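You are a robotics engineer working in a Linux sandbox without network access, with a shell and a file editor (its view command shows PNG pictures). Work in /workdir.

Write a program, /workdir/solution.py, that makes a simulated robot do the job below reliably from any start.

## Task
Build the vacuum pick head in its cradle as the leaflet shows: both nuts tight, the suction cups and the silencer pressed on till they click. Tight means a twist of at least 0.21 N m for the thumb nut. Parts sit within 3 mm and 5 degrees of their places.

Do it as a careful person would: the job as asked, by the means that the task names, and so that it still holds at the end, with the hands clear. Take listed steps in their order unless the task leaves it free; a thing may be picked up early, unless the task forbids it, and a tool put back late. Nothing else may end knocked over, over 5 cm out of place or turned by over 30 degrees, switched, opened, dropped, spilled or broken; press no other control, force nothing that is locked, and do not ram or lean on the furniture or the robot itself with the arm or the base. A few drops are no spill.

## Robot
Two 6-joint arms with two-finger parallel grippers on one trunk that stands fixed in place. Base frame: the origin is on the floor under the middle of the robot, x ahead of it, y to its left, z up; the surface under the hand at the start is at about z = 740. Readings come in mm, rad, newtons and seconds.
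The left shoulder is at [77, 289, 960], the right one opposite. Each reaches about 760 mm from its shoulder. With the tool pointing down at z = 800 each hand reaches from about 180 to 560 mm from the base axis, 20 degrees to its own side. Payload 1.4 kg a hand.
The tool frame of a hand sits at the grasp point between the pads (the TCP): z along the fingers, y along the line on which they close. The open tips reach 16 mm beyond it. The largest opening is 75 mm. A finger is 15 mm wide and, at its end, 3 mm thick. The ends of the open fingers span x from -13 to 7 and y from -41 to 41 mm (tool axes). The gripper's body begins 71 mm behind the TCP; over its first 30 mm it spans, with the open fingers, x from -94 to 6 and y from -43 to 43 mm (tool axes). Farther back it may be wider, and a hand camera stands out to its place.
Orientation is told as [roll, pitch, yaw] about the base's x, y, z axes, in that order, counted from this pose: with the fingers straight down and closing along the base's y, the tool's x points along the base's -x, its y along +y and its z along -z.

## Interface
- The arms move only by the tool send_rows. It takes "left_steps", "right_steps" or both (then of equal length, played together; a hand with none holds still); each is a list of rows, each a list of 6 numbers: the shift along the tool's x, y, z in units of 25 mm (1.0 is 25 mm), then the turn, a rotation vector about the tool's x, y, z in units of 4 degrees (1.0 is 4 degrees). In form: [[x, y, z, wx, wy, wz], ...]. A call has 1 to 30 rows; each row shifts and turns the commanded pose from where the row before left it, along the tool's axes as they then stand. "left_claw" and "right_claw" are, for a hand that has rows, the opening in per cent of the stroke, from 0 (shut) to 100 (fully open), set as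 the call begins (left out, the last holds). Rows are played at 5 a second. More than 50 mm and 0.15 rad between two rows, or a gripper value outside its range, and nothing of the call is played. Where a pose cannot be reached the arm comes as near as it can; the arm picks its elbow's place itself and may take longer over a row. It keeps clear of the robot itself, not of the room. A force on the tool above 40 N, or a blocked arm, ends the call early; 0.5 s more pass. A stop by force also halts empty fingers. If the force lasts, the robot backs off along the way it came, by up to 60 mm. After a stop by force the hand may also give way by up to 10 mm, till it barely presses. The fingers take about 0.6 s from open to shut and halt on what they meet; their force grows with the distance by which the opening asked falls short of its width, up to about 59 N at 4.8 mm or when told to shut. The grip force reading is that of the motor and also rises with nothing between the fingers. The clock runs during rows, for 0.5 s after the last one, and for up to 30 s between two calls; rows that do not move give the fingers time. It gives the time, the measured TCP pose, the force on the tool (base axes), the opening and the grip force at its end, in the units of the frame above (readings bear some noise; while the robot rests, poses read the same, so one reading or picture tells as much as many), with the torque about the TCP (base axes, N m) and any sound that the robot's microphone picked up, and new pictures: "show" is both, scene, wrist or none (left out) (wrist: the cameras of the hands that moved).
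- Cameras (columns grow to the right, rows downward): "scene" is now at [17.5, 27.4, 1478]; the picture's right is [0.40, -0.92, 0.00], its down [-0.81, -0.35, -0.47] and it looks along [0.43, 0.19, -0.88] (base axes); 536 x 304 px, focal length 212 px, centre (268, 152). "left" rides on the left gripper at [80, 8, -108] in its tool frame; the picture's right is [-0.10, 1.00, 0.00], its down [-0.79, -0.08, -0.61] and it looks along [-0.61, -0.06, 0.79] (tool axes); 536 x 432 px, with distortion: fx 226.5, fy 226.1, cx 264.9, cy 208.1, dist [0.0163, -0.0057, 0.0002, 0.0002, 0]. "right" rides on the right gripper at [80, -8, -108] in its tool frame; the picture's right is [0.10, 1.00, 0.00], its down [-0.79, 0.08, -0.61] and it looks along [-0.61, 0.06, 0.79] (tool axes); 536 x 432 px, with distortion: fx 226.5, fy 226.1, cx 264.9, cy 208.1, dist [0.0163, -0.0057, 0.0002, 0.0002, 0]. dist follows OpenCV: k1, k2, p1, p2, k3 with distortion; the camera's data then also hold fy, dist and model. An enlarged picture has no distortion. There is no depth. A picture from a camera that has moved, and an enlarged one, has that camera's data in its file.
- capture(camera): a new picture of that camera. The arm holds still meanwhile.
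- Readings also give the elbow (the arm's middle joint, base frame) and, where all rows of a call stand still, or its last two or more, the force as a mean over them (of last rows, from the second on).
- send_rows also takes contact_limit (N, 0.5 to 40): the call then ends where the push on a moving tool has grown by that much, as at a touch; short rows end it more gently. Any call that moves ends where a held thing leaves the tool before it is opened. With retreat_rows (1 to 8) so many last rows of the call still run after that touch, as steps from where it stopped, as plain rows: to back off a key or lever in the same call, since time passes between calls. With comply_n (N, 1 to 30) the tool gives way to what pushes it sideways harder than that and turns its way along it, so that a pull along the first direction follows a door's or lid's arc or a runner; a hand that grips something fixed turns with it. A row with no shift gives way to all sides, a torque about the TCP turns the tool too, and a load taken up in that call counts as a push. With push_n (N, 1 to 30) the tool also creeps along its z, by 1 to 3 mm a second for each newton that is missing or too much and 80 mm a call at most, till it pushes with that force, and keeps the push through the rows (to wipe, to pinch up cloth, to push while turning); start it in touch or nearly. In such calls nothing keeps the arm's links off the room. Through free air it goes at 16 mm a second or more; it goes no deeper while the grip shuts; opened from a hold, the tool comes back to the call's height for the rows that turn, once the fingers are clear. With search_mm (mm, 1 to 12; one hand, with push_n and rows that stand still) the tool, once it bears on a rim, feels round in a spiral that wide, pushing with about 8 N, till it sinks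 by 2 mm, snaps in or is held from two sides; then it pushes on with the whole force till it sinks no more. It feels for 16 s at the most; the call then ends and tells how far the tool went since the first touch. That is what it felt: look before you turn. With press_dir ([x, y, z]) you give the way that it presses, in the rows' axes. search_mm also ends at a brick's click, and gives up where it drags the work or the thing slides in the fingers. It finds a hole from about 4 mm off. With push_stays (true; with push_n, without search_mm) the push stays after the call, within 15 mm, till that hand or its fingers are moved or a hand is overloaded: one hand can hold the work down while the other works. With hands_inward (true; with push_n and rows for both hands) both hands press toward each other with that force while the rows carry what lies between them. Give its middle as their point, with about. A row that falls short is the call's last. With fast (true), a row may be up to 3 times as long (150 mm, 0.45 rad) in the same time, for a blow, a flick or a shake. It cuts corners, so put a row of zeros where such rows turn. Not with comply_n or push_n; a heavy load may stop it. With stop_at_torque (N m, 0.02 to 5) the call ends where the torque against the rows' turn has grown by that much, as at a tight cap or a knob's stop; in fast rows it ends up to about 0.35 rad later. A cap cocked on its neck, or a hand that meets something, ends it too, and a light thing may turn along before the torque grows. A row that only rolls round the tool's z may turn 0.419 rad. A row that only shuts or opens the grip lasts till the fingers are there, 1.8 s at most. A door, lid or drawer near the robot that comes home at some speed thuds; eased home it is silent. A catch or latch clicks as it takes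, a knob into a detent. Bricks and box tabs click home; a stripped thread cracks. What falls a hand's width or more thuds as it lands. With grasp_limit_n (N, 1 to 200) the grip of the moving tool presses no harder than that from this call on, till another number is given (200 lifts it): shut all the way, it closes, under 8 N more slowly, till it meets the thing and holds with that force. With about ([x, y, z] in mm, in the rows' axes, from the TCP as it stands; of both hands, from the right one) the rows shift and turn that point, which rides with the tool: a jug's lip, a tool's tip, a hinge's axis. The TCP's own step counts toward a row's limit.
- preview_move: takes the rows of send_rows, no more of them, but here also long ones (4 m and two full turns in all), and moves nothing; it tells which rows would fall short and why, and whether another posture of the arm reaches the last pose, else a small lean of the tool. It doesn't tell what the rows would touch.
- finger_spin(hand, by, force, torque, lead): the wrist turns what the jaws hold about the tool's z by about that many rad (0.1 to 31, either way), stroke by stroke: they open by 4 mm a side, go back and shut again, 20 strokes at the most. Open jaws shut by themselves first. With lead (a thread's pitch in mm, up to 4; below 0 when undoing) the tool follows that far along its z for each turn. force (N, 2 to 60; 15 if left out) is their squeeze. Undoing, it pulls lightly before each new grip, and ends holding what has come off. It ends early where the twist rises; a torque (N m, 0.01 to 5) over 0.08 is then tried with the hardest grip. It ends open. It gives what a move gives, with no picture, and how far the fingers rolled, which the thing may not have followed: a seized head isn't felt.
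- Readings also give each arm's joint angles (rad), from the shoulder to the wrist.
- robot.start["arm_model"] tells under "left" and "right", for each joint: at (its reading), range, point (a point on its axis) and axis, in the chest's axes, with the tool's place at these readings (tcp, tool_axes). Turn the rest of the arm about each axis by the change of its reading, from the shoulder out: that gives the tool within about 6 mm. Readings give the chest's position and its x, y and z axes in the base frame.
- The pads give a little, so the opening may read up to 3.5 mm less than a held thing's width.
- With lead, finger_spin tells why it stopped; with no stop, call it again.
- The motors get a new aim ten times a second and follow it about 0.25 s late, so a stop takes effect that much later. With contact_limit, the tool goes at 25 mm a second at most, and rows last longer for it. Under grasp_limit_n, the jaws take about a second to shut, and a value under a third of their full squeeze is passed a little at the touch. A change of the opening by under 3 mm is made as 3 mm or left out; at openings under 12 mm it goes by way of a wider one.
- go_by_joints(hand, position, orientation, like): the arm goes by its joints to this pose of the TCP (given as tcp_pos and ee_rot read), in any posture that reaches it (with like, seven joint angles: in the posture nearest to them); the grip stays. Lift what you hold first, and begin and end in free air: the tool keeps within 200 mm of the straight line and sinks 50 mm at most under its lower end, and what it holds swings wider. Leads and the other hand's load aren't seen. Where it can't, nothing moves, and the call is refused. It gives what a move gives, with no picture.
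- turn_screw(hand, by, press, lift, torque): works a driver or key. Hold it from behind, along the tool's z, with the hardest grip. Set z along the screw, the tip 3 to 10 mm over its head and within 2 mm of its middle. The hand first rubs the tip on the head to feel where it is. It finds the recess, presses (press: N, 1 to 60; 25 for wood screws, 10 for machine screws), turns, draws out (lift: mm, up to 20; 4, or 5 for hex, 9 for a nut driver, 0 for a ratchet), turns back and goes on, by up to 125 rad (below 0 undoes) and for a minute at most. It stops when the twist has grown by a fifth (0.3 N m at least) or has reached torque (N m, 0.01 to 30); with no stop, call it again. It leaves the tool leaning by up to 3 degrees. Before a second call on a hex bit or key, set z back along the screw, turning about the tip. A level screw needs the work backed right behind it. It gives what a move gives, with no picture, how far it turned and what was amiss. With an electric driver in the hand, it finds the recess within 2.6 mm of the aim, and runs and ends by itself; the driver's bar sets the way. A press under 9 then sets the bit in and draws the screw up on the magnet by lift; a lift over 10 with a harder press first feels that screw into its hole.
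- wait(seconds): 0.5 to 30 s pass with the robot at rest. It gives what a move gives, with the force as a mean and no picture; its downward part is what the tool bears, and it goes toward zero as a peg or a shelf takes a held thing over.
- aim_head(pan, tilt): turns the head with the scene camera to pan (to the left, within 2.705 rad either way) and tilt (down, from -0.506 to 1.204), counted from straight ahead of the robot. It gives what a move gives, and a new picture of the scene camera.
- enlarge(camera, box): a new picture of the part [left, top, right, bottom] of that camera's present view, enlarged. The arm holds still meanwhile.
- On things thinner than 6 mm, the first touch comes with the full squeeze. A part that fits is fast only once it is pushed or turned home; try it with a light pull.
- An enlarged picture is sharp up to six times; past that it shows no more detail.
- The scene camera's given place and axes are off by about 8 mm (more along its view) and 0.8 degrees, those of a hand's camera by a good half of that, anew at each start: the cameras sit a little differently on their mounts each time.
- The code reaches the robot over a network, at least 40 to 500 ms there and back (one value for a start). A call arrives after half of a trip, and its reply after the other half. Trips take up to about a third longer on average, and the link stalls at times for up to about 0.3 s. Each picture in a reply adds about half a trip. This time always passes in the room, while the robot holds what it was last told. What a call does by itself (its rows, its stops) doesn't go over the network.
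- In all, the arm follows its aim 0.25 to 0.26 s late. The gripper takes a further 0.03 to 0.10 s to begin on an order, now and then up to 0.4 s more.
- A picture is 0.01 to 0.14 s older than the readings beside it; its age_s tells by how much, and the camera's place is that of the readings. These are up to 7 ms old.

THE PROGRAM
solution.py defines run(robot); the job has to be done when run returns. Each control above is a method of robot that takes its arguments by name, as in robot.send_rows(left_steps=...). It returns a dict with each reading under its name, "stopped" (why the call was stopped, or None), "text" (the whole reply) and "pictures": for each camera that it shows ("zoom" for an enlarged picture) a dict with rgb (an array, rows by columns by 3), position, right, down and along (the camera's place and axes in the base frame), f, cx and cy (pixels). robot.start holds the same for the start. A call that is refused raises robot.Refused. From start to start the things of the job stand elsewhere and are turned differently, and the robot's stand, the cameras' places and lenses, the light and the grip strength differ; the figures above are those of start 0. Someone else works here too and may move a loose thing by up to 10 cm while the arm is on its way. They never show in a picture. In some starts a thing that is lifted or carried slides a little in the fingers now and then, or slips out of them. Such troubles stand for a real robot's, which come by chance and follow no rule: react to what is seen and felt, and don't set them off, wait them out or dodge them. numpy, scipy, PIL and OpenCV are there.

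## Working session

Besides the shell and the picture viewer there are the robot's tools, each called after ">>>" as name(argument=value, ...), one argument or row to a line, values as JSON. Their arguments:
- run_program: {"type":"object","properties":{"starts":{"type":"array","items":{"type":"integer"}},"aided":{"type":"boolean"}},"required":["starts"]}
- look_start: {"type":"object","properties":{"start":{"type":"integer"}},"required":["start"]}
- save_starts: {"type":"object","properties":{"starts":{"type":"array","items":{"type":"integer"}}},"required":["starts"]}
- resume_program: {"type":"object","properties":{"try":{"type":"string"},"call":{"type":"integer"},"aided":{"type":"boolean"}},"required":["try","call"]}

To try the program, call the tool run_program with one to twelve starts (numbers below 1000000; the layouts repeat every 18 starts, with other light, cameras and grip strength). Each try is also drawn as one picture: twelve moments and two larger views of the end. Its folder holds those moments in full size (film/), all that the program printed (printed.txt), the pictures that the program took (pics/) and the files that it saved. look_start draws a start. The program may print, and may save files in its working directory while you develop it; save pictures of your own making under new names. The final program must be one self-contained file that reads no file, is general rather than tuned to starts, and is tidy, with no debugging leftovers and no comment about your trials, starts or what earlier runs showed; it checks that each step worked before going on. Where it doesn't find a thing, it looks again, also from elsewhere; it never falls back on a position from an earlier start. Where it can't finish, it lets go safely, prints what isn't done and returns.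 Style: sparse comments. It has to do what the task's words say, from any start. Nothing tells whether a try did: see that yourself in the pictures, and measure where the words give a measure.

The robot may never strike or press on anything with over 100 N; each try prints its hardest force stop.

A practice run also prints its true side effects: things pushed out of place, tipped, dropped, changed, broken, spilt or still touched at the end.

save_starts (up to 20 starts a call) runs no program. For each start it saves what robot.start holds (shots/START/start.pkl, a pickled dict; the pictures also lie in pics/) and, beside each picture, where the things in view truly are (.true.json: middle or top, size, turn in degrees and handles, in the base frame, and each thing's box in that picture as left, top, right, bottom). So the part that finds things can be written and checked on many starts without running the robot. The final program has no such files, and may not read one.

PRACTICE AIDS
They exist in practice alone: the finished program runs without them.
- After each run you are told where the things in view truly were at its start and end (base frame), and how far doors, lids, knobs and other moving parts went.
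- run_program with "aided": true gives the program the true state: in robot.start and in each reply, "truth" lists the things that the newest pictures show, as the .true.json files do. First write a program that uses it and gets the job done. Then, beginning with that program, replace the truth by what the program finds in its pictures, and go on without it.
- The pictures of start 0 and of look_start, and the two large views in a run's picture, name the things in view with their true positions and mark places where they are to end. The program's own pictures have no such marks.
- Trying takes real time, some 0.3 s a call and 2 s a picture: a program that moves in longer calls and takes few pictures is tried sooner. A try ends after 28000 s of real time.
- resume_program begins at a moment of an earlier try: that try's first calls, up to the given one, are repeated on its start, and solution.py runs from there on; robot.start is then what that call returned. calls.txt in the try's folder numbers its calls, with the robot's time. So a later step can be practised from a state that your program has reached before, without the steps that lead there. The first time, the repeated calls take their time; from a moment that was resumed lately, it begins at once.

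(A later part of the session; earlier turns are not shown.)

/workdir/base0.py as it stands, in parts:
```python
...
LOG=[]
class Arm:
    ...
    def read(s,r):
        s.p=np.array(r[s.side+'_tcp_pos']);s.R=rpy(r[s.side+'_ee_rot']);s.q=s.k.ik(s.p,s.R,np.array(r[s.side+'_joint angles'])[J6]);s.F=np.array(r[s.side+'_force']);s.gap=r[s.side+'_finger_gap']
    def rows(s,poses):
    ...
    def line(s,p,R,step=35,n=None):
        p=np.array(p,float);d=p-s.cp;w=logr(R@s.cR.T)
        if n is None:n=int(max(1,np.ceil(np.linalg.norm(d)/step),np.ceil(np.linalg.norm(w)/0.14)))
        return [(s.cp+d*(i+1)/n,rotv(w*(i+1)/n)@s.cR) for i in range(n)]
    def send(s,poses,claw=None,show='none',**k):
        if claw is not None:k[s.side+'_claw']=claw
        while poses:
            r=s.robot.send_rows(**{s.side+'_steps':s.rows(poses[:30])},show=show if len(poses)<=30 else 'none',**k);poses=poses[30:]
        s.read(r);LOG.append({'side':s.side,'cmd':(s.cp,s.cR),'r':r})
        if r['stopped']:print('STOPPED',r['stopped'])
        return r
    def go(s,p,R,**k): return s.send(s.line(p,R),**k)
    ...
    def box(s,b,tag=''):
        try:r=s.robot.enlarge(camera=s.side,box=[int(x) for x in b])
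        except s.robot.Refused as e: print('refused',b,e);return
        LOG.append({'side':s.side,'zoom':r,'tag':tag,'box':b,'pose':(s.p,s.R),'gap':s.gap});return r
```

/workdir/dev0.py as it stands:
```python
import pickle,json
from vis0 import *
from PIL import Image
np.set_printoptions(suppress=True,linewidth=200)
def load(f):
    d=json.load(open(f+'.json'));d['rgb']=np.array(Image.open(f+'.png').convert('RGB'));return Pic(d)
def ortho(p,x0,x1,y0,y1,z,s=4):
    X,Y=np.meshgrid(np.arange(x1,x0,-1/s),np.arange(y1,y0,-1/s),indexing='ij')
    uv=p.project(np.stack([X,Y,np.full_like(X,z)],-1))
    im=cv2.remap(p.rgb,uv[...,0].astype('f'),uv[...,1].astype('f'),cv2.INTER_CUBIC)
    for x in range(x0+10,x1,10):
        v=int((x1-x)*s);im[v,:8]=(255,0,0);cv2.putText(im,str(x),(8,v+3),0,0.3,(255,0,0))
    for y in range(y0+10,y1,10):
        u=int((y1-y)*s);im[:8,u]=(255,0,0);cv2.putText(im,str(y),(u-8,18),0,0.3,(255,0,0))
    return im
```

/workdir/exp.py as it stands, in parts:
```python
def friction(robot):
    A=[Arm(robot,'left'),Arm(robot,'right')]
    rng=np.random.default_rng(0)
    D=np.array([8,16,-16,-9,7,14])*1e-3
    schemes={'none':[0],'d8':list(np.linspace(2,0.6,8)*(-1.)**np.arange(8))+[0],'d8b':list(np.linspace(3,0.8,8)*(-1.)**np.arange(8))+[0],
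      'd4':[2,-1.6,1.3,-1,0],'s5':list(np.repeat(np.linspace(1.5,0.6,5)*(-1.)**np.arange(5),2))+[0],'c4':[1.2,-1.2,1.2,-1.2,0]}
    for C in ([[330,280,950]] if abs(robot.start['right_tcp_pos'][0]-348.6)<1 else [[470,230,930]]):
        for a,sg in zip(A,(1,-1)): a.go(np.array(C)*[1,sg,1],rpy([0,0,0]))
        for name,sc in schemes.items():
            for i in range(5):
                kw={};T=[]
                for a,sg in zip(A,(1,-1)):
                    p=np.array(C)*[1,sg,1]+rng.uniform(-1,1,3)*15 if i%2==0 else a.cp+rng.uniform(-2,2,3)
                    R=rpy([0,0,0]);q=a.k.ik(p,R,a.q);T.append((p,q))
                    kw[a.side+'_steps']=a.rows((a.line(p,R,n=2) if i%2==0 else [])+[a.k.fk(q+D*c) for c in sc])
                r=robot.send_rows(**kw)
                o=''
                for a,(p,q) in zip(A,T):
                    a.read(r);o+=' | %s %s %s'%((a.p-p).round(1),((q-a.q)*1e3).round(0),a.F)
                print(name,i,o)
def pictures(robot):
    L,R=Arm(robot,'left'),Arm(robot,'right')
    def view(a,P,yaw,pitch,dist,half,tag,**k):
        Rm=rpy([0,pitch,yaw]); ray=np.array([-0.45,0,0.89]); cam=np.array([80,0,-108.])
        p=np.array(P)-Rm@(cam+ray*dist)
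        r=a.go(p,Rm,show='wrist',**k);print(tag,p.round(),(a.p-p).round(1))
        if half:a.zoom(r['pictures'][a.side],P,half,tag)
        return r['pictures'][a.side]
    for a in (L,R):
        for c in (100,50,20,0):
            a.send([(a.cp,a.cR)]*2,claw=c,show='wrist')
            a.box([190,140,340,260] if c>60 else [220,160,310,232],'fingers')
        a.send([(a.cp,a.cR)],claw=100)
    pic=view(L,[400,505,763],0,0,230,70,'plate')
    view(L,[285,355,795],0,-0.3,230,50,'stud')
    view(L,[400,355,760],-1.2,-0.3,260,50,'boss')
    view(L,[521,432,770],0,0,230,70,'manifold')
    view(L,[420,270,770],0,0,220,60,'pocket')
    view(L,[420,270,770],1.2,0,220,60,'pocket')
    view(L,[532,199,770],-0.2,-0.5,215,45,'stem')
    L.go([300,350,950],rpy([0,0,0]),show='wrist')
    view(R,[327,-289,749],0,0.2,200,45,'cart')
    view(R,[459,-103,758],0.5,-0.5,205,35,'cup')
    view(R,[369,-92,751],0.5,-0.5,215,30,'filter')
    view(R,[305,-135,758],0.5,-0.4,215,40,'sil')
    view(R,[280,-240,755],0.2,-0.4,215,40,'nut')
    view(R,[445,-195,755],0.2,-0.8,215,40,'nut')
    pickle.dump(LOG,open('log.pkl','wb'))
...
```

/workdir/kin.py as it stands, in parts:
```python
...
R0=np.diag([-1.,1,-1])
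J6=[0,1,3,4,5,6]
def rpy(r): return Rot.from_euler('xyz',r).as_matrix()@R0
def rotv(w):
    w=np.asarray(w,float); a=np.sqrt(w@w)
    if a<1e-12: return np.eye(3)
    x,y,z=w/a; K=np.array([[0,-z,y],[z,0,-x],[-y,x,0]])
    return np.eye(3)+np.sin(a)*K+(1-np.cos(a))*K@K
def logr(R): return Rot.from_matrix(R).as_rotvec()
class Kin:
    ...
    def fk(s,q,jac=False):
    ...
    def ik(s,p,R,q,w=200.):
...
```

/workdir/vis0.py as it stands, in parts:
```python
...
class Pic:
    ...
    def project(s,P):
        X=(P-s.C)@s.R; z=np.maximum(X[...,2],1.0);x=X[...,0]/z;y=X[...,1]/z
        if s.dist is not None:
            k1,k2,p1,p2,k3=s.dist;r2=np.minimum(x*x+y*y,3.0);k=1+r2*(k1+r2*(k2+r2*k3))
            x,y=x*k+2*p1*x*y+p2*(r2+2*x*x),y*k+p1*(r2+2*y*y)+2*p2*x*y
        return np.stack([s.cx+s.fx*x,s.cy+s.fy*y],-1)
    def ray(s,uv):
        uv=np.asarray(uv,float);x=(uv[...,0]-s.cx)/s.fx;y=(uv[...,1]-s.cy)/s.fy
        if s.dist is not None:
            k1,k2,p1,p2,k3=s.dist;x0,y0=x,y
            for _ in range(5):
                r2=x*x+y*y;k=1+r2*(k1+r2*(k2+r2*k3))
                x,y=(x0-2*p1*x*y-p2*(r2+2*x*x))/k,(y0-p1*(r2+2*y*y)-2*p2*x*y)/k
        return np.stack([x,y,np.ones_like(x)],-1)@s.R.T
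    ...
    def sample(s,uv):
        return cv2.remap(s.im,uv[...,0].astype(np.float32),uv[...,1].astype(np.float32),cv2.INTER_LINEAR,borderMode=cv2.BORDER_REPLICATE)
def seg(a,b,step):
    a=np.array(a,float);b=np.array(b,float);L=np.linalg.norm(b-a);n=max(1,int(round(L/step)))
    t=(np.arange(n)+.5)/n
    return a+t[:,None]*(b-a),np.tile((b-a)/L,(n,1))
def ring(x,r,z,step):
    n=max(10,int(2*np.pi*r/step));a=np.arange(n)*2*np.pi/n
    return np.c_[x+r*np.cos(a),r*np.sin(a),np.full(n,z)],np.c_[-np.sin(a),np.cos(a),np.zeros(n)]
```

View /workdir/tmp/c.png

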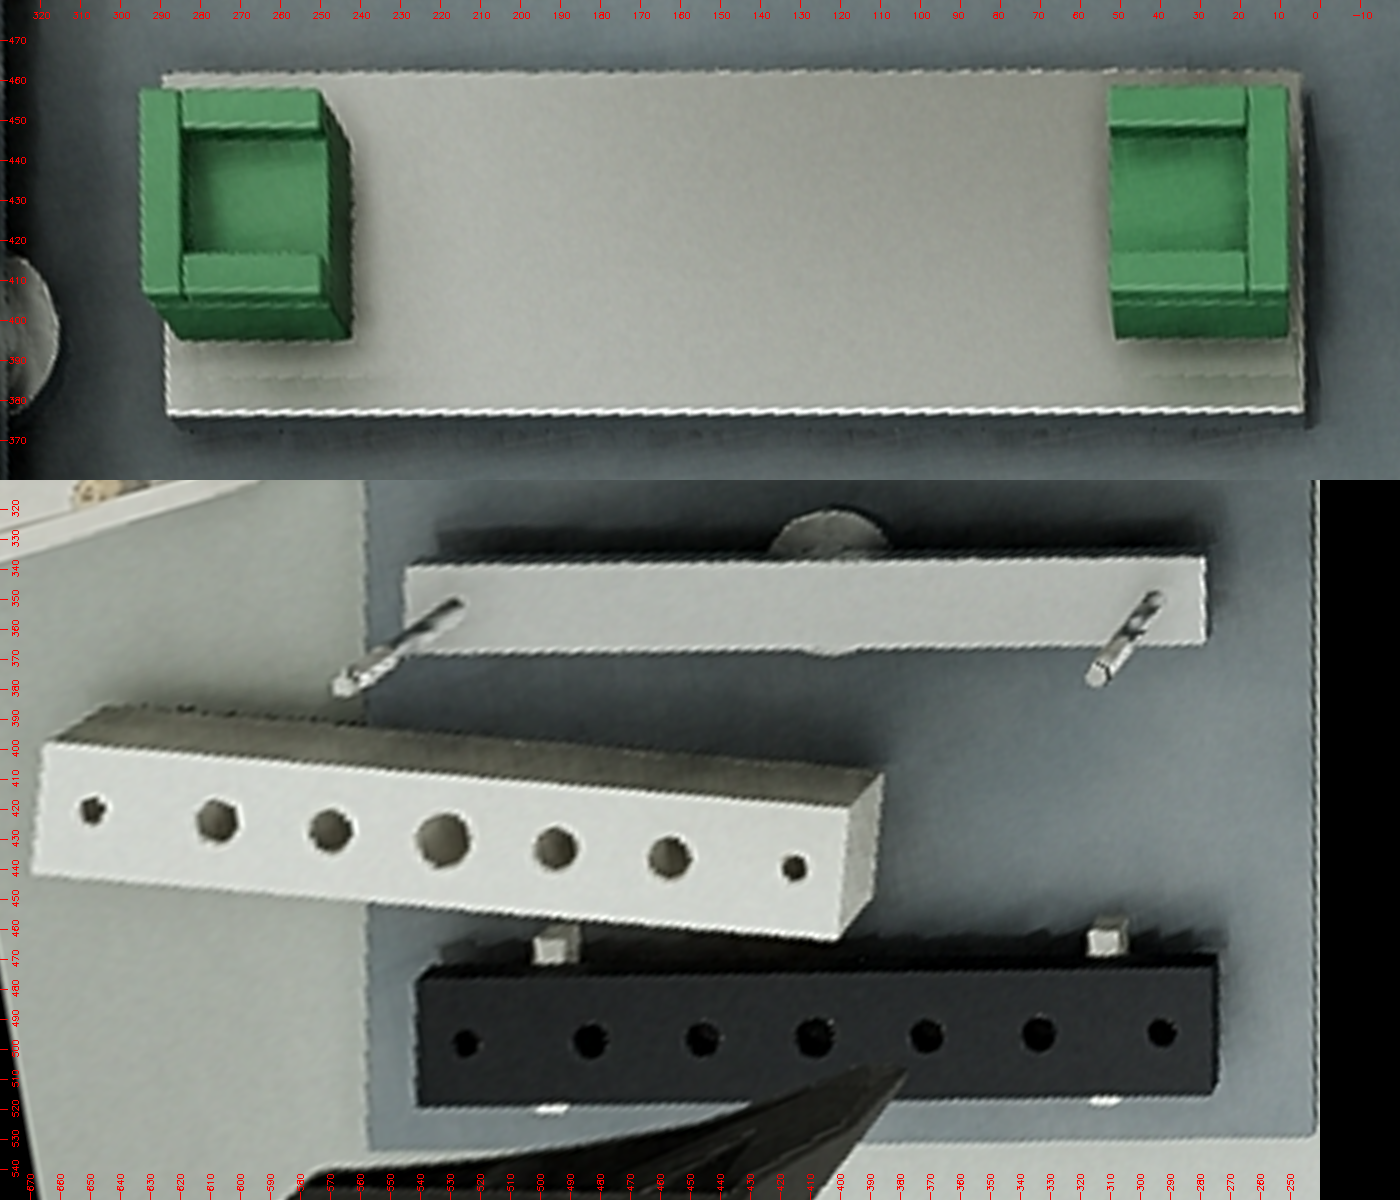

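```bash
cd /workdir; cat >> vis0.py <<'E'
def boxlines(lo,hi):
    out=[]
    for ax in range(3):
        o=[i for i in range(3) if i!=ax]
        for a in (lo,hi):
            for b in (lo,hi):
                p=[0,0,0];p[o[0]]=a[o[0]];p[o[1]]=b[o[1]];q=list(p);p[ax]=lo[ax];q[ax]=hi[ax];out.append((p,q))
    return out
class Shape:
    def __init__(s,boxes=(),lines=(),lathes=(),rings=(),step=3.07,fine=1.53):
        s.boxes=[(np.array(a,float),np.array(b,float)) for a,b in boxes]
        s.lathes=[(x,np.array(p,float)) for x,p in lathes]
        e=[seg(a,b,step) for a,b in lines]+[ring(x,r,z,fine) for x,r,z in rings]
        s.P=np.vstack([a for a,_ in e]);s.T=np.vstack([b for _,b in e])
        G=[np.zeros((0,5))]
        for x,p in s.lathes:
            for a,b in zip(p,p[1:]):
                if abs(b[1]-a[1])>0.3:
                    q,t=seg(a,b,fine*0.7);G.append(np.c_[np.full(len(q),x),q,t])
        s.G=np.vstack(G)
    def edges(s,C):
        x,r,z,tr,tz=s.G.T
        rho=np.hypot(C[0]-x,C[1]);az=np.arctan2(C[1],C[0]-x)
        c=(r+tr*(C[2]-z)/tz)/rho;ok=np.abs(c)<0.97;w=np.arccos(np.clip(c,-1,1))
        P=[s.P];T=[s.T]
        for a in (az+w,az-w):
            P.append(np.c_[x+r*np.cos(a),r*np.sin(a),z]);T.append(np.c_[tr*np.cos(a),tr*np.sin(a),tz])
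        return np.vstack(P),np.vstack(T),np.r_[np.ones(len(s.P),bool),ok,ok]
    def hides(s,P,C,m=-0.12):
        D=C-P;D=D/np.linalg.norm(D,axis=1)[:,None];D=np.where(np.abs(D)<1e-9,1e-9,D);H=np.zeros(len(P),bool)
        def span(lo,hi):
            a=(lo-P)/D;b=(hi-P)/D
            return np.maximum(np.minimum(a,b).max(1),0),np.maximum(a,b).min(1)
        for lo,hi in s.boxes:
            a,b=span(lo-m,hi+m);H|=b>a
        for x,p in s.lathes:
            r=p[:,0].max()+m
            a,b=span(np.array([x-r,-r,p[0,1]-m]),np.array([x+r,r,p[-1,1]+m]));i=np.flatnonzero((b>a)&~H)
            if len(i):
                Q=P[i,None]+(a[i,None]+(b-a)[i,None]*np.linspace(0,1,40)**1.5)[...,None]*D[i,None]
                rr=np.minimum(np.interp(Q[...,2]+m,p[:,1],p[:,0]),np.interp(Q[...,2]-m,p[:,1],p[:,0]))
                H[i]=(np.hypot(Q[...,0]-x,Q[...,1])<rr+m).any(1)
        return H
def search(pic,uv,n,L):
    s=np.arange(-L-1,L+1.01,0.5);t=np.c_[-n[:,1],n[:,0]]
    Q=uv[:,None]+s[None,:,None]*n[:,None]
    v=sum(pic.sample(Q+k*t[:,None]) for k in (-1.5,0,1.5))/3
    g=np.linalg.norm(v[:,2:]-v[:,:-2],axis=2);s=s[1:-1]
    pk=(g[:,1:-1]>=g[:,:-2])&(g[:,1:-1]>g[:,2:])
    sc=np.where(pk,g[:,1:-1]/(g[:,1:-1]+12)*np.exp(-0.5*(s[1:-1]/(0.7*L))**2),0)
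    j=sc.argmax(1)+1;i=np.arange(len(uv));a,b,c=g[i,j-1],g[i,j],g[i,j+1]
    return s[j]+0.25*(a-c)/np.minimum(a-2*b+c,-1e-6),np.where(sc.max(1)>0,b,0)
E
cat > ba.py <<'E'
from dev0 import *
import sys
HX=[-118,-76,-38,0,38,76,118]
D0=dict(bt=8,b0=100,b1=145.7,bw=25.7,pw=15.7,pl=135.7,pz=28,h1=38,h2=76,h3=118,m0=9.5,m1=7.6,m3=4.7,p0=7,p1=5.8,p3=4.7,cz0=16,cz1=24,cw=15,sr=4,fz=5,tz=52)
def shapes(d):
    B=[([-150,-45,0],[150,45,d['bt']])];Ln=boxlines(*B[0])
    for g in (1,-1):
        def bx(x0,x1,y0,y1,z0,z1): return ([min(g*x0,g*x1),y0,z0],[max(g*x0,g*x1),y1,z1])
        b0,b1,bw,pw,pl,pz=[d[k] for k in('b0','b1','bw','pw','pl','pz')]
        B+=[bx(b0,b1,-bw,bw,d['bt']-1,pz),bx(b0,b1,-bw,-pw,pz-1,36),bx(b0,b1,pw,bw,pz-1,36),bx(pl,b1,-bw,bw,pz-1,36)]
        U=[(b0,-bw),(b1,-bw),(b1,bw),(b0,bw),(b0,pw),(pl,pw),(pl,-pw),(b0,-pw)]
        Ln+=[((g*a[0],a[1],36),(g*b[0],b[1],36)) for a,b in zip(U,U[1:]+U[:1])]
        Ln+=[((g*a[0],a[1],d['bt']),(g*b[0],b[1],d['bt'])) for a,b in zip(U[:4],U[1:4]+U[:1])]
        Ln+=[((g*a[0],a[1],pz),(g*b[0],b[1],pz)) for a,b in zip(U[4:],U[5:]+U[4:5])]
        Ln+=[((g*a[0],a[1],d['bt']),(g*a[0],a[1],36)) for a in U[:4]]
    cr=Shape(B,Ln)
    hx=[-d['h3'],-d['h2'],-d['h1'],0,d['h1'],d['h2'],d['h3']]
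    b=([-135,-22,0],[135,22,24]);ma=Shape([b],boxlines(*b),rings=[(x,d['m'+k],24) for x,k in zip(hx,'3110113')])
    b=([-135,-22,0],[135,22,8]);pl=Shape([b],boxlines(*b),rings=[(x,d['p'+k],8) for x,k in zip(hx,'3110113')])
    b=([-135,-d['cw'],d['cz0']],[135,d['cw'],d['cz1']]);r=d['sr']
    ca=Shape([b],boxlines(*b),lathes=[(x,[(r,d['cz1']),(r,70.5),(r-1.2,72)]) for x in(hx[0],hx[-1])]+[(0,[(25,0),(25,d['fz'])])],rings=[(0,25,0),(0,25,d['fz'])]+[(x,r,z) for x in (hx[0],hx[-1]) for z in(d['cz1'],d['tz'])])
    return dict(cradle=cr,manifold=ma,plate=pl,bar=ca)
def Rz(a): return rotv([0,0,a])
FING=np.array([[218,185],[224,215],[224,318],[280,318],[280,288],[338,288],[326,200],[328,172],[345,178],[375,225],[425,250],[465,300],[420,345],[420,380],[380,432],[190,432],[160,380],[115,295],[140,255],[180,225],[205,185]],float)
def dark(pic,uv):
    if pic.poly is None: return np.zeros(len(uv),bool)
    x=(uv-[pic.cx,pic.cy])/pic.fx*226.5+[264.4,207.6]
    return np.array([cv2.pointPolygonTest(pic.poly.astype('f'),(float(a),float(b)),True)>-10 for a,b in x],bool).reshape(-1)
def geom(S,O,pic,vis=True):
    PP=[];TT=[];VV=[]
    for n,(p,R) in O.items():
        P,T,ok=S[n.rstrip('0123456789')].edges((pic.C-p)@R);PP.append(P@R.T+p);TT.append(T@R.T);VV.append(ok)
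    P=np.vstack(PP);T=np.vstack(TT);ok=np.concatenate(VV)
    uv=pic.project(P)
    if not vis: return uv
    ok&=(uv[:,0]>3)&(uv[:,1]>3)&(uv[:,0]<pic.w-4)&(uv[:,1]<pic.h-4)&((P-pic.C)@pic.R[:,2]>20)
    i=np.flatnonzero(ok)
    for n,(p,R) in O.items(): i=i[~S[n.rstrip('0123456789')].hides((P[i]-p)@R,(pic.C-p)@R)]
    i=i[~dark(pic,uv[i])]
    t=pic.project(P[i]+0.1*T[i])-uv[i];t/=np.linalg.norm(t,axis=1)[:,None]+1e-12
    return i,P[i],uv[i],np.c_[-t[:,1],t[:,0]]
def draw(S,O,pic,k=2):
    im=cv2.resize(pic.rgb,None,fx=k,fy=k,interpolation=cv2.INTER_CUBIC)
    for u,v in geom(S,O,pic)[2]: cv2.circle(im,(int(((u+.5)*k-.5)*16),int(((v+.5)*k-.5)*16)),10,(255,0,255),-1,cv2.LINE_AA,4)
    return im
def move(pic,x,c):
    Q=rotv(x[3:]);pic.C=c+Q@(pic.C-c)+x[:3];pic.R=Q@pic.R
def coarse(S,O,pic,rng):
    i,P,uv,n=geom(S,O,pic)
    k=max(1,int(pic.fx/300));im=cv2.GaussianBlur(pic.im,(0,0),1.5*k);gx=cv2.Sobel(im,-1,1,0)/8*k;gy=cv2.Sobel(im,-1,0,1)/8*k
    j=np.random.default_rng(0).permutation(len(P))[:400];P=P[j];n=n[j];best=(-1,);c=P.mean(0);R0_,C0=pic.R,pic.C
    g=np.arange(-rng,rng+1,2)*k;Dv=np.stack(np.meshgrid(g,g),-1).reshape(-1,2)
    for a in np.radians(np.arange(-6,6.1,1.5)):
      for dz in (-8,0,8):
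        pic.R,pic.C=R0_,C0;move(pic,np.r_[0,0,dz,0,0,a],c);uv=pic.project(P).round().astype(int)
        q=uv[None]+Dv[:,None];u=np.clip(q[...,0],0,pic.w-1);v=np.clip(q[...,1],0,pic.h-1)
        e=np.abs(gx[v,u,1]*n[:,0]+gy[v,u,1]*n[:,1]);sc=(e/(e+4)).mean(1);b=sc.argmax()
        if sc[b]>best[0]:
            u0=pic.project(c);a0,a1=pic.ray(u0),pic.ray(u0+Dv[b]);dist=(c-pic.C)@pic.R[:,2]
            best=(sc[b],pic.R,pic.C+(a0-a1)*dist)
    pic.R,pic.C=best[1:]
def fitcam(S,O,pic,Ls=(10,8,6,4,3,2,2)):
    for L in Ls:
        L=L*max(1,pic.fx/600)
        i,P,uv,n=geom(S,O,pic);s,g=search(pic,uv,n,L);c=P.mean(0)
        J=np.zeros((len(P),6))
        for k in range(6):
            e=np.eye(6)[k]*(0.01 if k<3 else 1e-4);J[:,k]=((pic.project(P-e[:3]-np.cross(e[3:],P-c))-uv)*n).sum(1)/e[k]
        x=np.zeros(6);w0=g/(g+5)*(g>2)
        for it in range(8):
            w=w0/(1+((s-J@x)/(0.25*L))**2)**2;x=np.linalg.solve(J.T@(J*w[:,None])+np.diag([.05]*3+[1000]*3)*L,J.T@(w*s))
        move(pic,x,c)
    return np.mean((np.abs(s-J@x)<1)&(g>2)),len(s)
def bundle(mk,d,O,pics,free,freeobj=(),iters=4,L=2.5):
    for it in range(iters):
        S=mk(d);Sd=[mk({**d,k:d[k]+1e-3}) for k in free];N=len(free)+3*len(freeobj)+6*len(pics);A=np.zeros((N,N));b=np.zeros(N);cs=[]
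        for m,pic in enumerate(pics):
            i,P,uv,n=geom(S,O,pic);s,g=search(pic,uv,n,L*max(1,pic.fx/500));c=P.mean(0);cs.append(c);J=np.zeros((len(P),N))
            for k,Sk in enumerate(Sd):J[:,k]=((geom(Sk,O,pic,False)[i]-uv)*n).sum(1)/1e-3
            for k,o in enumerate(freeobj):
                p,R=O[o]
                for a,q in enumerate([(p+[1e-3,0,0],R),(p+[0,1e-3,0],R),(p,Rz(1e-5)@R)]):J[:,len(free)+3*k+a]=((geom(S,{**O,o:q},pic,False)[i]-uv)*n).sum(1)/1e-3
            for k in range(6):
                e=np.eye(6)[k]*(0.01 if k<3 else 1e-4);J[:,N-6*len(pics)+6*m+k]=((pic.project(P-e[:3]-np.cross(e[3:],P-c))-uv)*n).sum(1)/e[k]
            w=g/(g+5)*(g>2)/(1+(s/(0.5*L))**2)**2;A+=J.T@(J*w[:,None]);b+=J.T@(w*s)
        x=np.linalg.solve(A+np.eye(N)*0.3,b)
        for k,f in enumerate(free):d[f]+=x[k]
        for k,o in enumerate(freeobj):
            p,R=O[o];y=x[len(free)+3*k:];O[o]=(p+[y[0],y[1],0],Rz(y[2]/100)@R)
        for m,pic in enumerate(pics):move(pic,x[N-6*len(pics)+6*m:][:6],cs[m])
    print({k:round(float(d[k]),2) for k in free},{o:(O[o][0].round(2),np.degrees(logr(O[o][1]))[2].round(2)) for o in freeobj})
def grid(ims,cols):
    h=max(i.shape[0] for i in ims);w=max(i.shape[1] for i in ims);W=np.zeros((h*((len(ims)+cols-1)//cols),w*cols,3),np.uint8)
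    for k,i in enumerate(ims):W[k//cols*h:k//cols*h+i.shape[0],k%cols*w:k%cols*w+i.shape[1]]=i
    return Image.fromarray(W)
E
cat > t1.py <<'E'
from ba import *
O=dict(cradle=(np.array([420,150,746.]),Rz(-np.pi/2)),bar=(np.array([400,355,746.]),Rz(0)),manifold=(np.array([521,432,746.]),Rz(-0.105)),plate=(np.array([400,505,755.]),Rz(0)))
d=dict(D0);S=shapes(d);pics=[]
for a,z in [('001','002'),('022','023'),('024','025'),('026','028'),('029','030'),('031','033'),('034','035'),('039',None)]:
    p=load(f'runs/005_start12/pics/{a}_left');p.poly=FING;p.R0,p.C0=p.R,p.C
    coarse(S,O,p,30);r=fitcam(S,O,p);pics.append(p);print(a,r,(p.C-p.C0).round(1),np.degrees(logr(p.R@p.R0.T)).round(2))
    if z:
        q=load(f'runs/005_start12/pics/{z}_zoom');q.poly=FING;q.R0,q.C0=q.R,q.C;q.R,q.C=p.R,p.C;r=fitcam(S,O,q,(3,3,2));pics.append(q);p=q;print(z,r,(p.C-p.C0).round(1),np.degrees(logr(p.R@p.R0.T)).round(2))
bundle(shapes,d,O,pics,list(d),['bar','manifold','plate'],5,4)
bundle(shapes,d,O,pics,list(d),['bar','manifold','plate'],5,2)
for p in pics:print((p.C-p.C0).round(1),np.degrees(logr(p.R@p.R0.T)).round(2))
S=shapes(d);grid([draw(S,O,pics[i],1) for i in (3,5,7,9,11,13)],3).save('tmp/a.png')
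E
time python3 t1.py
```

```text
001 (np.float64(0.8292550299075585), 1839) [ 0.5 -2.   2.1] [ 0.11  0.33 -2.47]
002 (np.float64(0.6418400876232202), 913) [-2.7  3.2  0.8] [-0.79 -0.26 -2.47]
022 (np.float64(0.6923652694610778), 1336) [ 0.5 -3.8  1.7] [ 0.19  0.45 -2.49]
023 (np.float64(0.7084639498432602), 319) [-1.  -4.5 -1.3] [ 0.42 -0.16 -2.54]
024 (np.float64(0.7608558842039018), 1589) [-2.3 -1.4 -0.9] [ 0.95 -0.15 -2.05]
025 (np.float64(0.7153846153846154), 390) [-0.5 -0.7  5.7] [ 0.89  0.98 -2.08]
026 (np.float64(0.7042755344418052), 1684) [ 2.8 -2.4  1.5] [ 0.52 -0.45 -2.58]
028 (np.float64(0.44077134986225897), 363) [-1.1 -2.6  5.5] [ 1.18 -1.22 -2.19]
029 (np.float64(0.6684782608695652), 1104) [-0.4  1.  -1.1] [-0.16 -0.04 -2.49]
030 (np.float64(0.7208333333333333), 480) [-2.1  3.6 -2.2] [-0.75 -0.44 -2.73]
031 (np.float64(0.6739788199697428), 1322) [-1.5 -0.6  0.4] [ 0.42  0.17 -2.63]
033 (np.float64(0.6018518518518519), 324) [-7.  -1.5  0.1] [ 0.62 -1.21 -2.49]
034 (np.float64(0.7784256559766763), 1029) [-0.3 -6.7 -1.3] [ 1.1   0.95 -2.62]
035 (np.float64(0.6621621621621622), 370) [-2.3 -9.5 -2. ] [ 1.84  0.6  -2.81]
039 (np.float64(0.814646791963707), 1543) [-1.5 -2.1 -0.8] [ 0.28 -0.26 -2.55]
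{'bt': 10.72, 'b0': 100.35, 'b1': 146.57, 'bw': 25.85, 'pw': 15.91, 'pl': 136.0, 'pz': 29.88, 'h1': 38.0, 'h2': 76.1, 'h3': 118.13, 'm0': 9.13, 'm1': 7.11, 'm3': 4.37, 'p0': 6.46, 'p1': 5.65, 'p3': 4.54, 'cz0': 14.96, 'cz1': 21.81, 'cw': 14.99, 'sr': 3.77, 'fz': 5.74, 'tz': 54.64} {'bar': (array([399.79, 355.4 , 746.  ]), np.float64(-0.03)), 'manifold': (array([520.43, 432.46, 746.  ]), np.float64(-5.48)), 'plate': (array([399.46, 505.39, 755.  ]), np.float64(0.01))}
{'bt': 11.01, 'b0': 100.34, 'b1': 146.35, 'bw': 25.81, 'pw': 15.85, 'pl': 135.8, 'pz': 29.98, 'h1': 37.99, 'h2': 76.0, 'h3': 118.15, 'm0': 9.13, 'm1': 7.1, 'm3': 4.38, 'p0': 6.4, 'p1': 5.62, 'p3': 4.42, 'cz0': 14.95, 'cz1': 21.8, 'cw': 15.01, 'sr': 3.9, 'fz': 5.72, 'tz': 55.06} {'bar': (array([399.87, 355.23, 746.  ]), np.float64(-0.02)), 'manifold': (array([520.56, 432.18, 746.  ]), np.float64(-5.5)), 'plate': (array([399.7 , 505.15, 755.  ]), np.float64(-0.01))}
[-2.8 -0.6 -0.8] [-0.06 -0.3  -2.44]
[-2.7  1.  -1.6] [-0.32 -0.41 -2.48]
[-1.5 -2.2 -1.2] [-0.16 -0.16 -2.55]
[-1.3 -2.8 -1.3] [ 0.01 -0.12 -2.59]
[-2.3 -1.  -0.9] [ 0.87 -0.15 -2.03]
[-2.1 -0.6  0.5] [ 0.98  0.07 -2.12]
[ 0.8 -2.1 -0.5] [ 0.31 -0.92 -2.36]
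[ 0.3 -1.8  1.7] [ 0.61 -1.01 -2.25]
[-1.5  0.4 -1.1] [-0.05 -0.24 -2.27]
[-1.7  0.3 -1.7] [-0.05 -0.29 -2.28]
[-1.2 -0.6  0.5] [ 0.35  0.16 -2.41]
[-10.4   1.9  -3.7] [-0.12 -2.54 -2.5 ]
[-3.3 -4.1  0.4] [ 0.35  0.12 -2.73]
[-3.4 -4.4  1. ] [ 0.35  0.21 -2.69]
[-2.6 -1.6 -1.3] [ 0.22 -0.44 -2.54]
real	0m8.180s
user	0m11.748s
sys	0m0.199s
```

View /workdir/tmp/a.png

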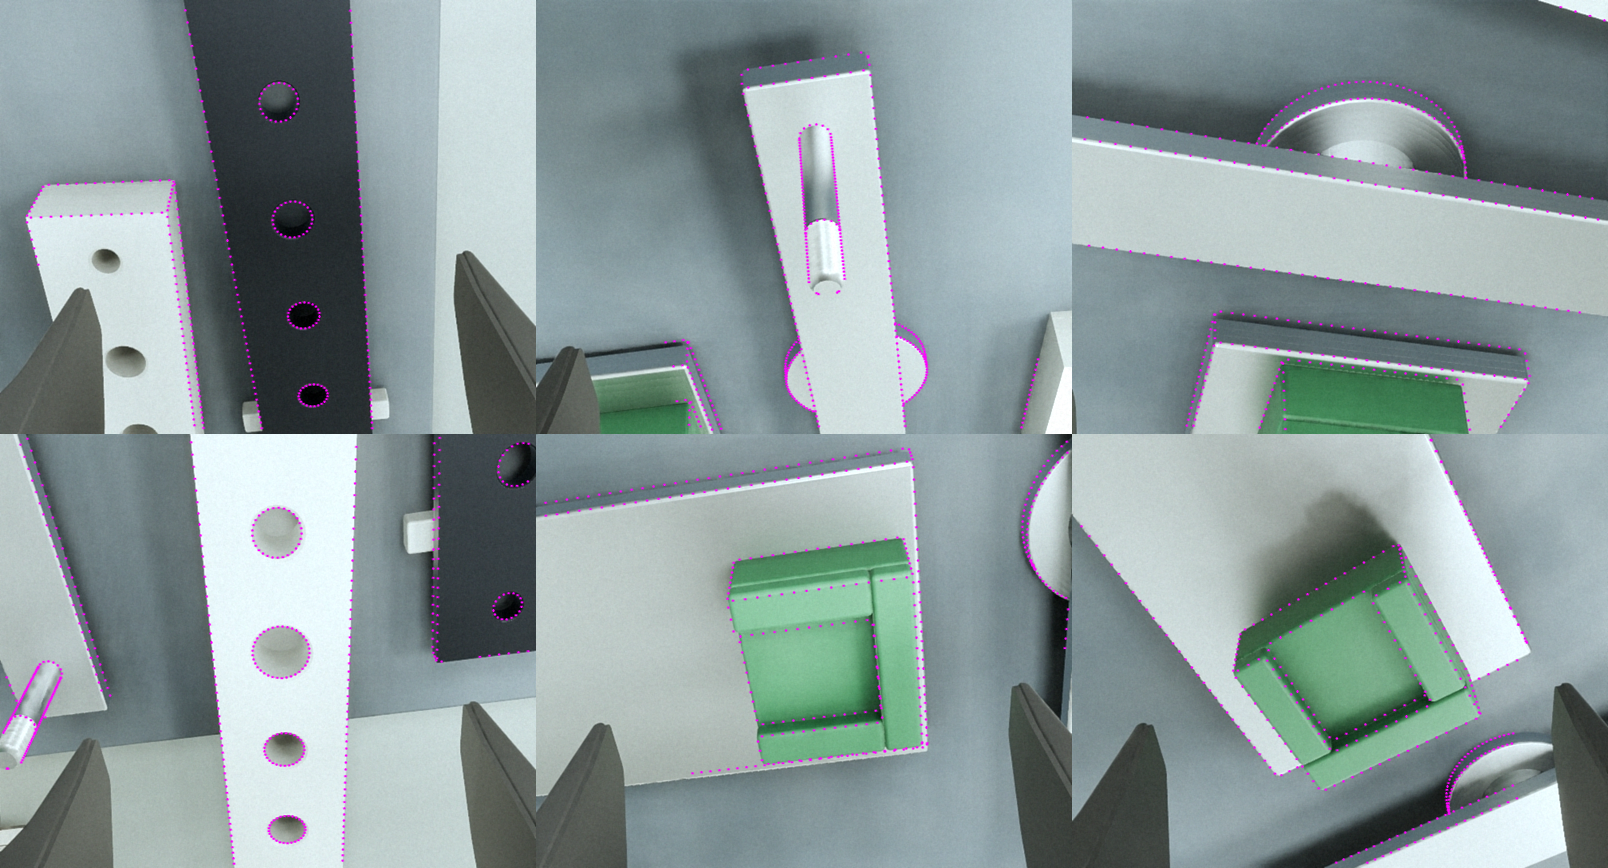

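```bash
cd /workdir; sed -i 's/^D0=.*/D0=dict(bt=10,b0=100.3,b1=146,bw=25.8,pw=15.8,pl=135.8,pz=30,h1=38,h2=76,h3=118,m0=9.15,m1=7.15,m3=4.4,p0=6.4,p1=5.6,p3=4.4,cz0=14,cz1=22,cw=15,sr=3.9,fz=5.7,tz=55)/' ba.py
cat >> ba.py <<'E'
def truth(s):
    th={}
    for c in ['scene','left','right']:
        for t in json.load(open(f'shots/{s}/pics/000_{c}.true.json'))['things']: th[(t['name'],tuple(t['centre']))]=t
    return list(th.values())
def bigO(s):
    N={'build cradle':'cradle','carrier bar':'bar','vacuum manifold':'manifold','clamp plate':'plate'}
    return {N[t['name']]:(np.array(t['centre'][:2]+[t['foot_top_z'][0]]),Rz(np.radians(t['yaw']))) for t in truth(s) if t['name'] in N}
E
cat > t2.py <<'E'
from ba import *
d=dict(D0);S=shapes(d);pics=[];O=bigO(17)
L=pickle.load(open('runs/004_start17/log.pkl','rb'))
for e in L:
    r=e['r']
    if 'left' in r['pictures']:
        p=Pic(r['pictures']['left']);p.poly=FING;p.R0,p.C0=p.R,p.C;p.r=r
        coarse(S,O,p,30);p.s=fitcam(S,O,p);pics.append(p)
bundle(shapes,d,O,pics,list(d),['bar','manifold','plate'],6,2)
def rep(p,side='left'):
    r=p.r;Q=p.R@p.R0.T;t=np.array(r[side+'_tcp_pos']);Rt=rpy(r[side+'_ee_rot'])
    print(t.round(),np.round(r[side+'_ee_rot'],1),np.round(r[side+'_joint angles'],2)[J6],'%.2f'%p.s[0],'dTCP',(p.C+Q@(t-p.C0)-t).round(1),'rot',np.degrees(logr(Q)).round(2),'tool',np.degrees(Rt.T@logr(Q)).round(2))
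for p in pics:rep(p)
for s in range(18):
    r=pickle.load(open(f'shots/{s}/start.pkl','rb'));O=bigO(s)
    p=Pic(r['pictures']['left']);p.poly=FING;p.R0,p.C0=p.R,p.C;p.r=r
    coarse(S,O,p,30);p.s=fitcam(S,O,p);print(s,end=' ');rep(p)
    if s<4:
      for side in('left','right'):
        q=Pic(r['pictures'][side]);Rt=rpy(r[side+'_ee_rot']);print('    ',((q.C-r[side+'_tcp_pos'])@Rt).round(1),(Rt.T@q.R).T.round(3).ravel(),q.fx,q.fy,q.cx,q.cy,r['pictures']['scene']['f'])
E
time python3 t2.py
```

```text
{'bt': 11.12, 'b0': 100.63, 'b1': 146.41, 'bw': 25.96, 'pw': 16.05, 'pl': 136.51, 'pz': 29.94, 'h1': 37.96, 'h2': 75.89, 'h3': 118.17, 'm0': 9.08, 'm1': 7.02, 'm3': 4.09, 'p0': 6.57, 'p1': 5.6, 'p3': 4.37, 'cz0': 14.59, 'cz1': 22.02, 'cw': 14.77, 'sr': 3.83, 'fz': 6.08, 'tz': 55.5} {'bar': (array([349.72, 355.64, 746.  ]), np.float64(-0.08)), 'manifold': (array([349.7 , 430.61, 746.  ]), np.float64(-0.12)), 'plate': (array([349.81, 505.66, 755.  ]), np.float64(-0.13))}
[352. 301. 903.] [ 0. -0. -0.] [ 0.    0.28  1.82  1.04  1.58 -0.  ] 0.87 dTCP [-5.  -4.1  4.2] rot [ 0.54 -2.7  -2.2 ] tool [-0.53 -2.71  2.19]
[350. 301. 898.] [-0.   0.  -0.8] [ 0.09  0.25  1.88  1.02  1.57 -0.7 ] 0.90 dTCP [-5.5 -0.1  5.9] rot [ 0.   -2.17 -2.18] tool [-1.55 -1.51  2.18]
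[349. 300. 898.] [-0.   0.  -1.6] [ 0.15  0.14  2.    1.    1.57 -1.4 ] 0.92 dTCP [-3.8  2.   6.4] rot [ 0.08 -2.18 -2.13] tool [-2.19  0.07  2.12]
[351. 298. 898.] [0.  0.  0.8] [-0.09  0.25  1.87  1.03  1.57  0.7 ] 0.88 dTCP [-1.7 -6.3  4.8] rot [ 0.92 -2.75 -2.57] tool [ 1.28 -2.62  2.56]
[349. 299. 898.] [0.  0.  1.6] [-0.14  0.14  2.    1.01  1.57  1.41] 0.90 dTCP [ 2.  -4.4  5.7] rot [ 1.27 -2.45 -2.49] tool [ 2.43 -1.34  2.47]
[448. 302. 902.] [ 0. -0.  0.] [-0.    0.65  1.27  1.22  1.57  0.01] 0.83 dTCP [-4.5 -3.6  3.1] rot [ 0.66 -2.71 -1.97] tool [-0.62 -2.72  1.97]
[399. 150. 897.] [ 0.  0. -0.] [0.37 0.59 1.4  1.17 1.57 0.37] 0.87 dTCP [-4.4 -7.7  3.5] rot [-0.02 -2.72 -2.15] tool [-0.02 -2.73  2.14]
[400. 151. 896.] [-0.  0. -1.] [ 0.47  0.58  1.41  1.16  1.57 -0.52] 0.94 dTCP [-2.5 -1.3  5.1] rot [-0.28 -1.26 -2.15] tool [-0.92 -0.9   2.15]
[398.  51. 903.] [ 0.  -0.  -1.6] [ 0.71  0.72  1.15  1.26  1.57 -0.85] 0.95 dTCP [-2.9 -4.4  4.9] rot [-0.13 -1.62 -2.18] tool [-1.6  -0.15  2.19]
[300. 150. 900.] [-0.  0. -1.] [ 0.62  0.25  1.87  1.03  1.57 -0.4 ] 0.92 dTCP [-7.2 -6.8  4.7] rot [-0.35 -2.4  -2.27] tool [-1.87 -1.56  2.26]
[401. 449. 902.] [ 0. -0. -0.] [-0.36  0.57  1.4   1.17  1.58 -0.38] 0.85 dTCP [-5.2 -2.   2.8] rot [ 0.78 -2.33 -2.55] tool [-0.81 -2.34  2.54]
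0 [312. 114. 992.] [-0.  0. -0.] [0.56 0.3  1.44 1.4  1.56 0.55] 0.88 dTCP [ 5.3  7.9 -0.1] rot [ 0.61  2.16 -0.02] tool [-0.6   2.17 -0.01]
     [  80.1    6.5 -108.7] [-0.097  0.995  0.001 -0.787 -0.076 -0.613 -0.61  -0.06   0.79 ] 226.5 226.1 264.4 207.6 211.7
     [  79.8   -8.5 -109. ] [ 0.097  0.995 -0.    -0.787  0.077 -0.612 -0.609  0.06   0.791] 226.5 226.1 264.4 207.6 211.7
1 [270.  46. 970.] [-0. -0. -0.] [0.79 0.33 1.48 1.33 1.58 0.78] 0.85 dTCP [-2.6 -4.8 -3.9] rot [ 0.42 -1.1   1.8 ] tool [-0.45 -1.1  -1.8 ]
     [  78.9    8.  -108.4] [-0.098  0.995 -0.    -0.787 -0.078 -0.612 -0.609 -0.06   0.791] 226.5 226.1 264.4 207.6 183.7
     [  79.3   -7.5 -108.5] [ 0.098  0.995  0.    -0.787  0.077 -0.613 -0.61   0.06   0.79 ] 226.5 226.1 264.4 207.6 183.7
2 [334. 210. 974.] [-0. -0. -0.] [0.27 0.22 1.61 1.31 1.57 0.27] 0.86 dTCP [ 0.2 -7.1 -3. ] rot [-2.69 -7.98  4.07] tool [ 2.63 -8.01 -4.04]
     [  79.6    8.6 -108.5] [-0.098  0.995 -0.    -0.787 -0.077 -0.612 -0.609 -0.059  0.791] 226.5 226.1 264.4 207.6 189.3
     [  79.9   -7.5 -108.3] [ 0.097  0.995 -0.001 -0.787  0.076 -0.612 -0.609  0.06   0.791] 226.5 226.1 264.4 207.6 189.3
3 [298. 404. 966.] [0. 0. 0.] [-0.35  0.11  1.77  1.26  1.58 -0.34] 0.89 dTCP [-0.8 -4.   1.3] rot [-1.58 -0.97  2.51] tool [ 1.6  -0.93 -2.52]
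     [  80.9    8.1 -108.7] [-0.097  0.995  0.001 -0.788 -0.077 -0.61  -0.607 -0.06   0.792] 226.5 226.1 264.4 207.6 194.0
     [  80.2   -7.8 -109. ] [ 0.098  0.995  0.    -0.788  0.078 -0.611 -0.608  0.06   0.792] 226.5 226.1 264.4 207.6 194.0
4 [288. 168. 989.] [-0.  0. -0.] [0.45 0.11 1.67 1.35 1.56 0.44] 0.86 dTCP [-0.8 -0.5 -4.3] rot [ 0.95 -0.29 -0.8 ] tool [-0.95 -0.28  0.81]
5 [300. 151. 970.] [ 0. -0.  0.] [0.49 0.18 1.67 1.29 1.58 0.49] 0.84 dTCP [8.2 6.7 0.2] rot [ 2.75  1.08 -1.79] tool [-2.73  1.08  1.82]
6 [270.  52. 969.] [-0. -0. -0.] [0.78 0.3  1.51 1.31 1.58 0.77] 0.92 dTCP [ 6.9  9.7 -3.9] rot [3.66 2.31 0.87] tool [-3.66  2.31 -0.83]
7 [ 285.  173. 1033.] [-0.  0.  0.] [0.44 0.11 1.5  1.53 1.56 0.44] 0.86 dTCP [-6.8 -0.   5.1] rot [ 1.01  1.39 -2.87] tool [-1.01  1.42  2.86]
8 [267.  53. 970.] [-0.  0. -0.] [0.77 0.3  1.52 1.31 1.56 0.77] 0.92 dTCP [-3.7 15.3  4.3] rot [ 1.5   3.49 -1.18] tool [-1.48  3.52  1.13]
9 [319. 232. 967.] [-0.  0.  0.] [0.22 0.14 1.72 1.27 1.56 0.22] 0.91 dTCP [1.4 2.1 1.5] rot [-0.34  1.21  2.42] tool [ 0.34  1.19 -2.44]
10 [ 256.   93. 1025.] [-0.  0. -0.] [0.71 0.18 1.45 1.5  1.56 0.7 ] 0.86 dTCP [-5.   3.4  5.3] rot [ 0.52  0.37 -1.45] tool [-0.52  0.39  1.45]
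11 [266.  68. 970.] [ 0. -0. -0.] [0.75 0.26 1.57 1.31 1.58 0.75] 0.87 dTCP [ 0.5 -0.8 -3.8] rot [ 1.03 -2.86  0.56] tool [-1.05 -2.85 -0.55]
12 [285. 426. 966.] [0. 0. 0.] [-0.43  0.1   1.78  1.27  1.59 -0.43] 0.87 dTCP [-2.  -4.7  0.3] rot [ 0.04 -0.15 -2.52] tool [-0.05 -0.18  2.51]
13 [ 261.   85. 1001.] [ 0. -0.  0.] [0.72 0.2  1.52 1.42 1.58 0.72] 0.90 dTCP [-1.9  2.2  1.1] rot [ 1.61  0.75 -1.44] tool [-1.6   0.75  1.45]
14 [ 270.   38. 1001.] [-0.  0.  0.] [0.79 0.36 1.32 1.46 1.56 0.79] 0.51 dTCP [-9.2 25.4 15.3] rot [-0.44  0.78  1.69] tool [ 0.44  0.75 -1.7 ]
15 [273.  28. 970.] [-0. -0. -0.] [0.82 0.39 1.4  1.35 1.58 0.81] 0.90 dTCP [ 4.   1.2 -4.7] rot [ 1.8  -2.88 -0.76] tool [-1.8  -2.87  0.79]
16 [312. 121. 972.] [ 0.  0. -0.] [0.55 0.29 1.52 1.33 1.58 0.54] 0.89 dTCP [ 6.1 -9.5 -7.7] rot [-1.56 -5.33  7.13] tool [ 1.52 -5.29 -7.17]
17 [285. 429. 999.] [0. 0. 0.] [-0.44  0.1   1.65  1.39  1.58 -0.43] 0.92 dTCP [-3.8 -1.5  3.9] rot [ 1.24 -1.83 -2.4 ] tool [-1.23 -1.87  2.37]
real	0m11.893s
user	0m13.275s
sys	0m0.384s
```

```bash
cd /workdir; cat > exp.py <<'E'
def run(robot):
    t0=time.time()
    L=Arm(robot,'left')
    m=[t for t in robot.start['truth'] if 'manifold' in t['name']][0]['centre']
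    P=np.array([m[0]+19,m[1],822.]);R=rpy([0,0,0])
    L.go(P,R,claw=0,show='wrist')
    B=[141,40,389,240]
    L.box(B,'h')
    q0=L.k.ik(P,R,L.q)
    for j in range(6):
        for o in (20,40,20,0,-20,-40,-20,0):
            q=q0.copy();q[j]+=o*1e-3
            L.send([L.k.fk(q)]);L.box(B,'j%d %d'%(j,o))
    for z in (800,795,822,800,795,790,785,780,775,765,755,745,755,775,795,822):
        r=L.send(L.line([P[0],P[1],z],R,step=10)+[(np.array([P[0],P[1],z]),R)]*3);L.box(B,'z%d'%z)
        print(z,(L.p-L.cp).round(1),r['left_mean force'],r['left_moment'],((L.k.ik(L.cp,L.cR,L.q)-L.q)*1e3).round())
    pickle.dump(LOG,open('log.pkl','wb'))
    print('real',t0,time.time());print(' '*3000)
E
cat kin.py base0.py exp.py > solution.py
```

```text
(no output)
```

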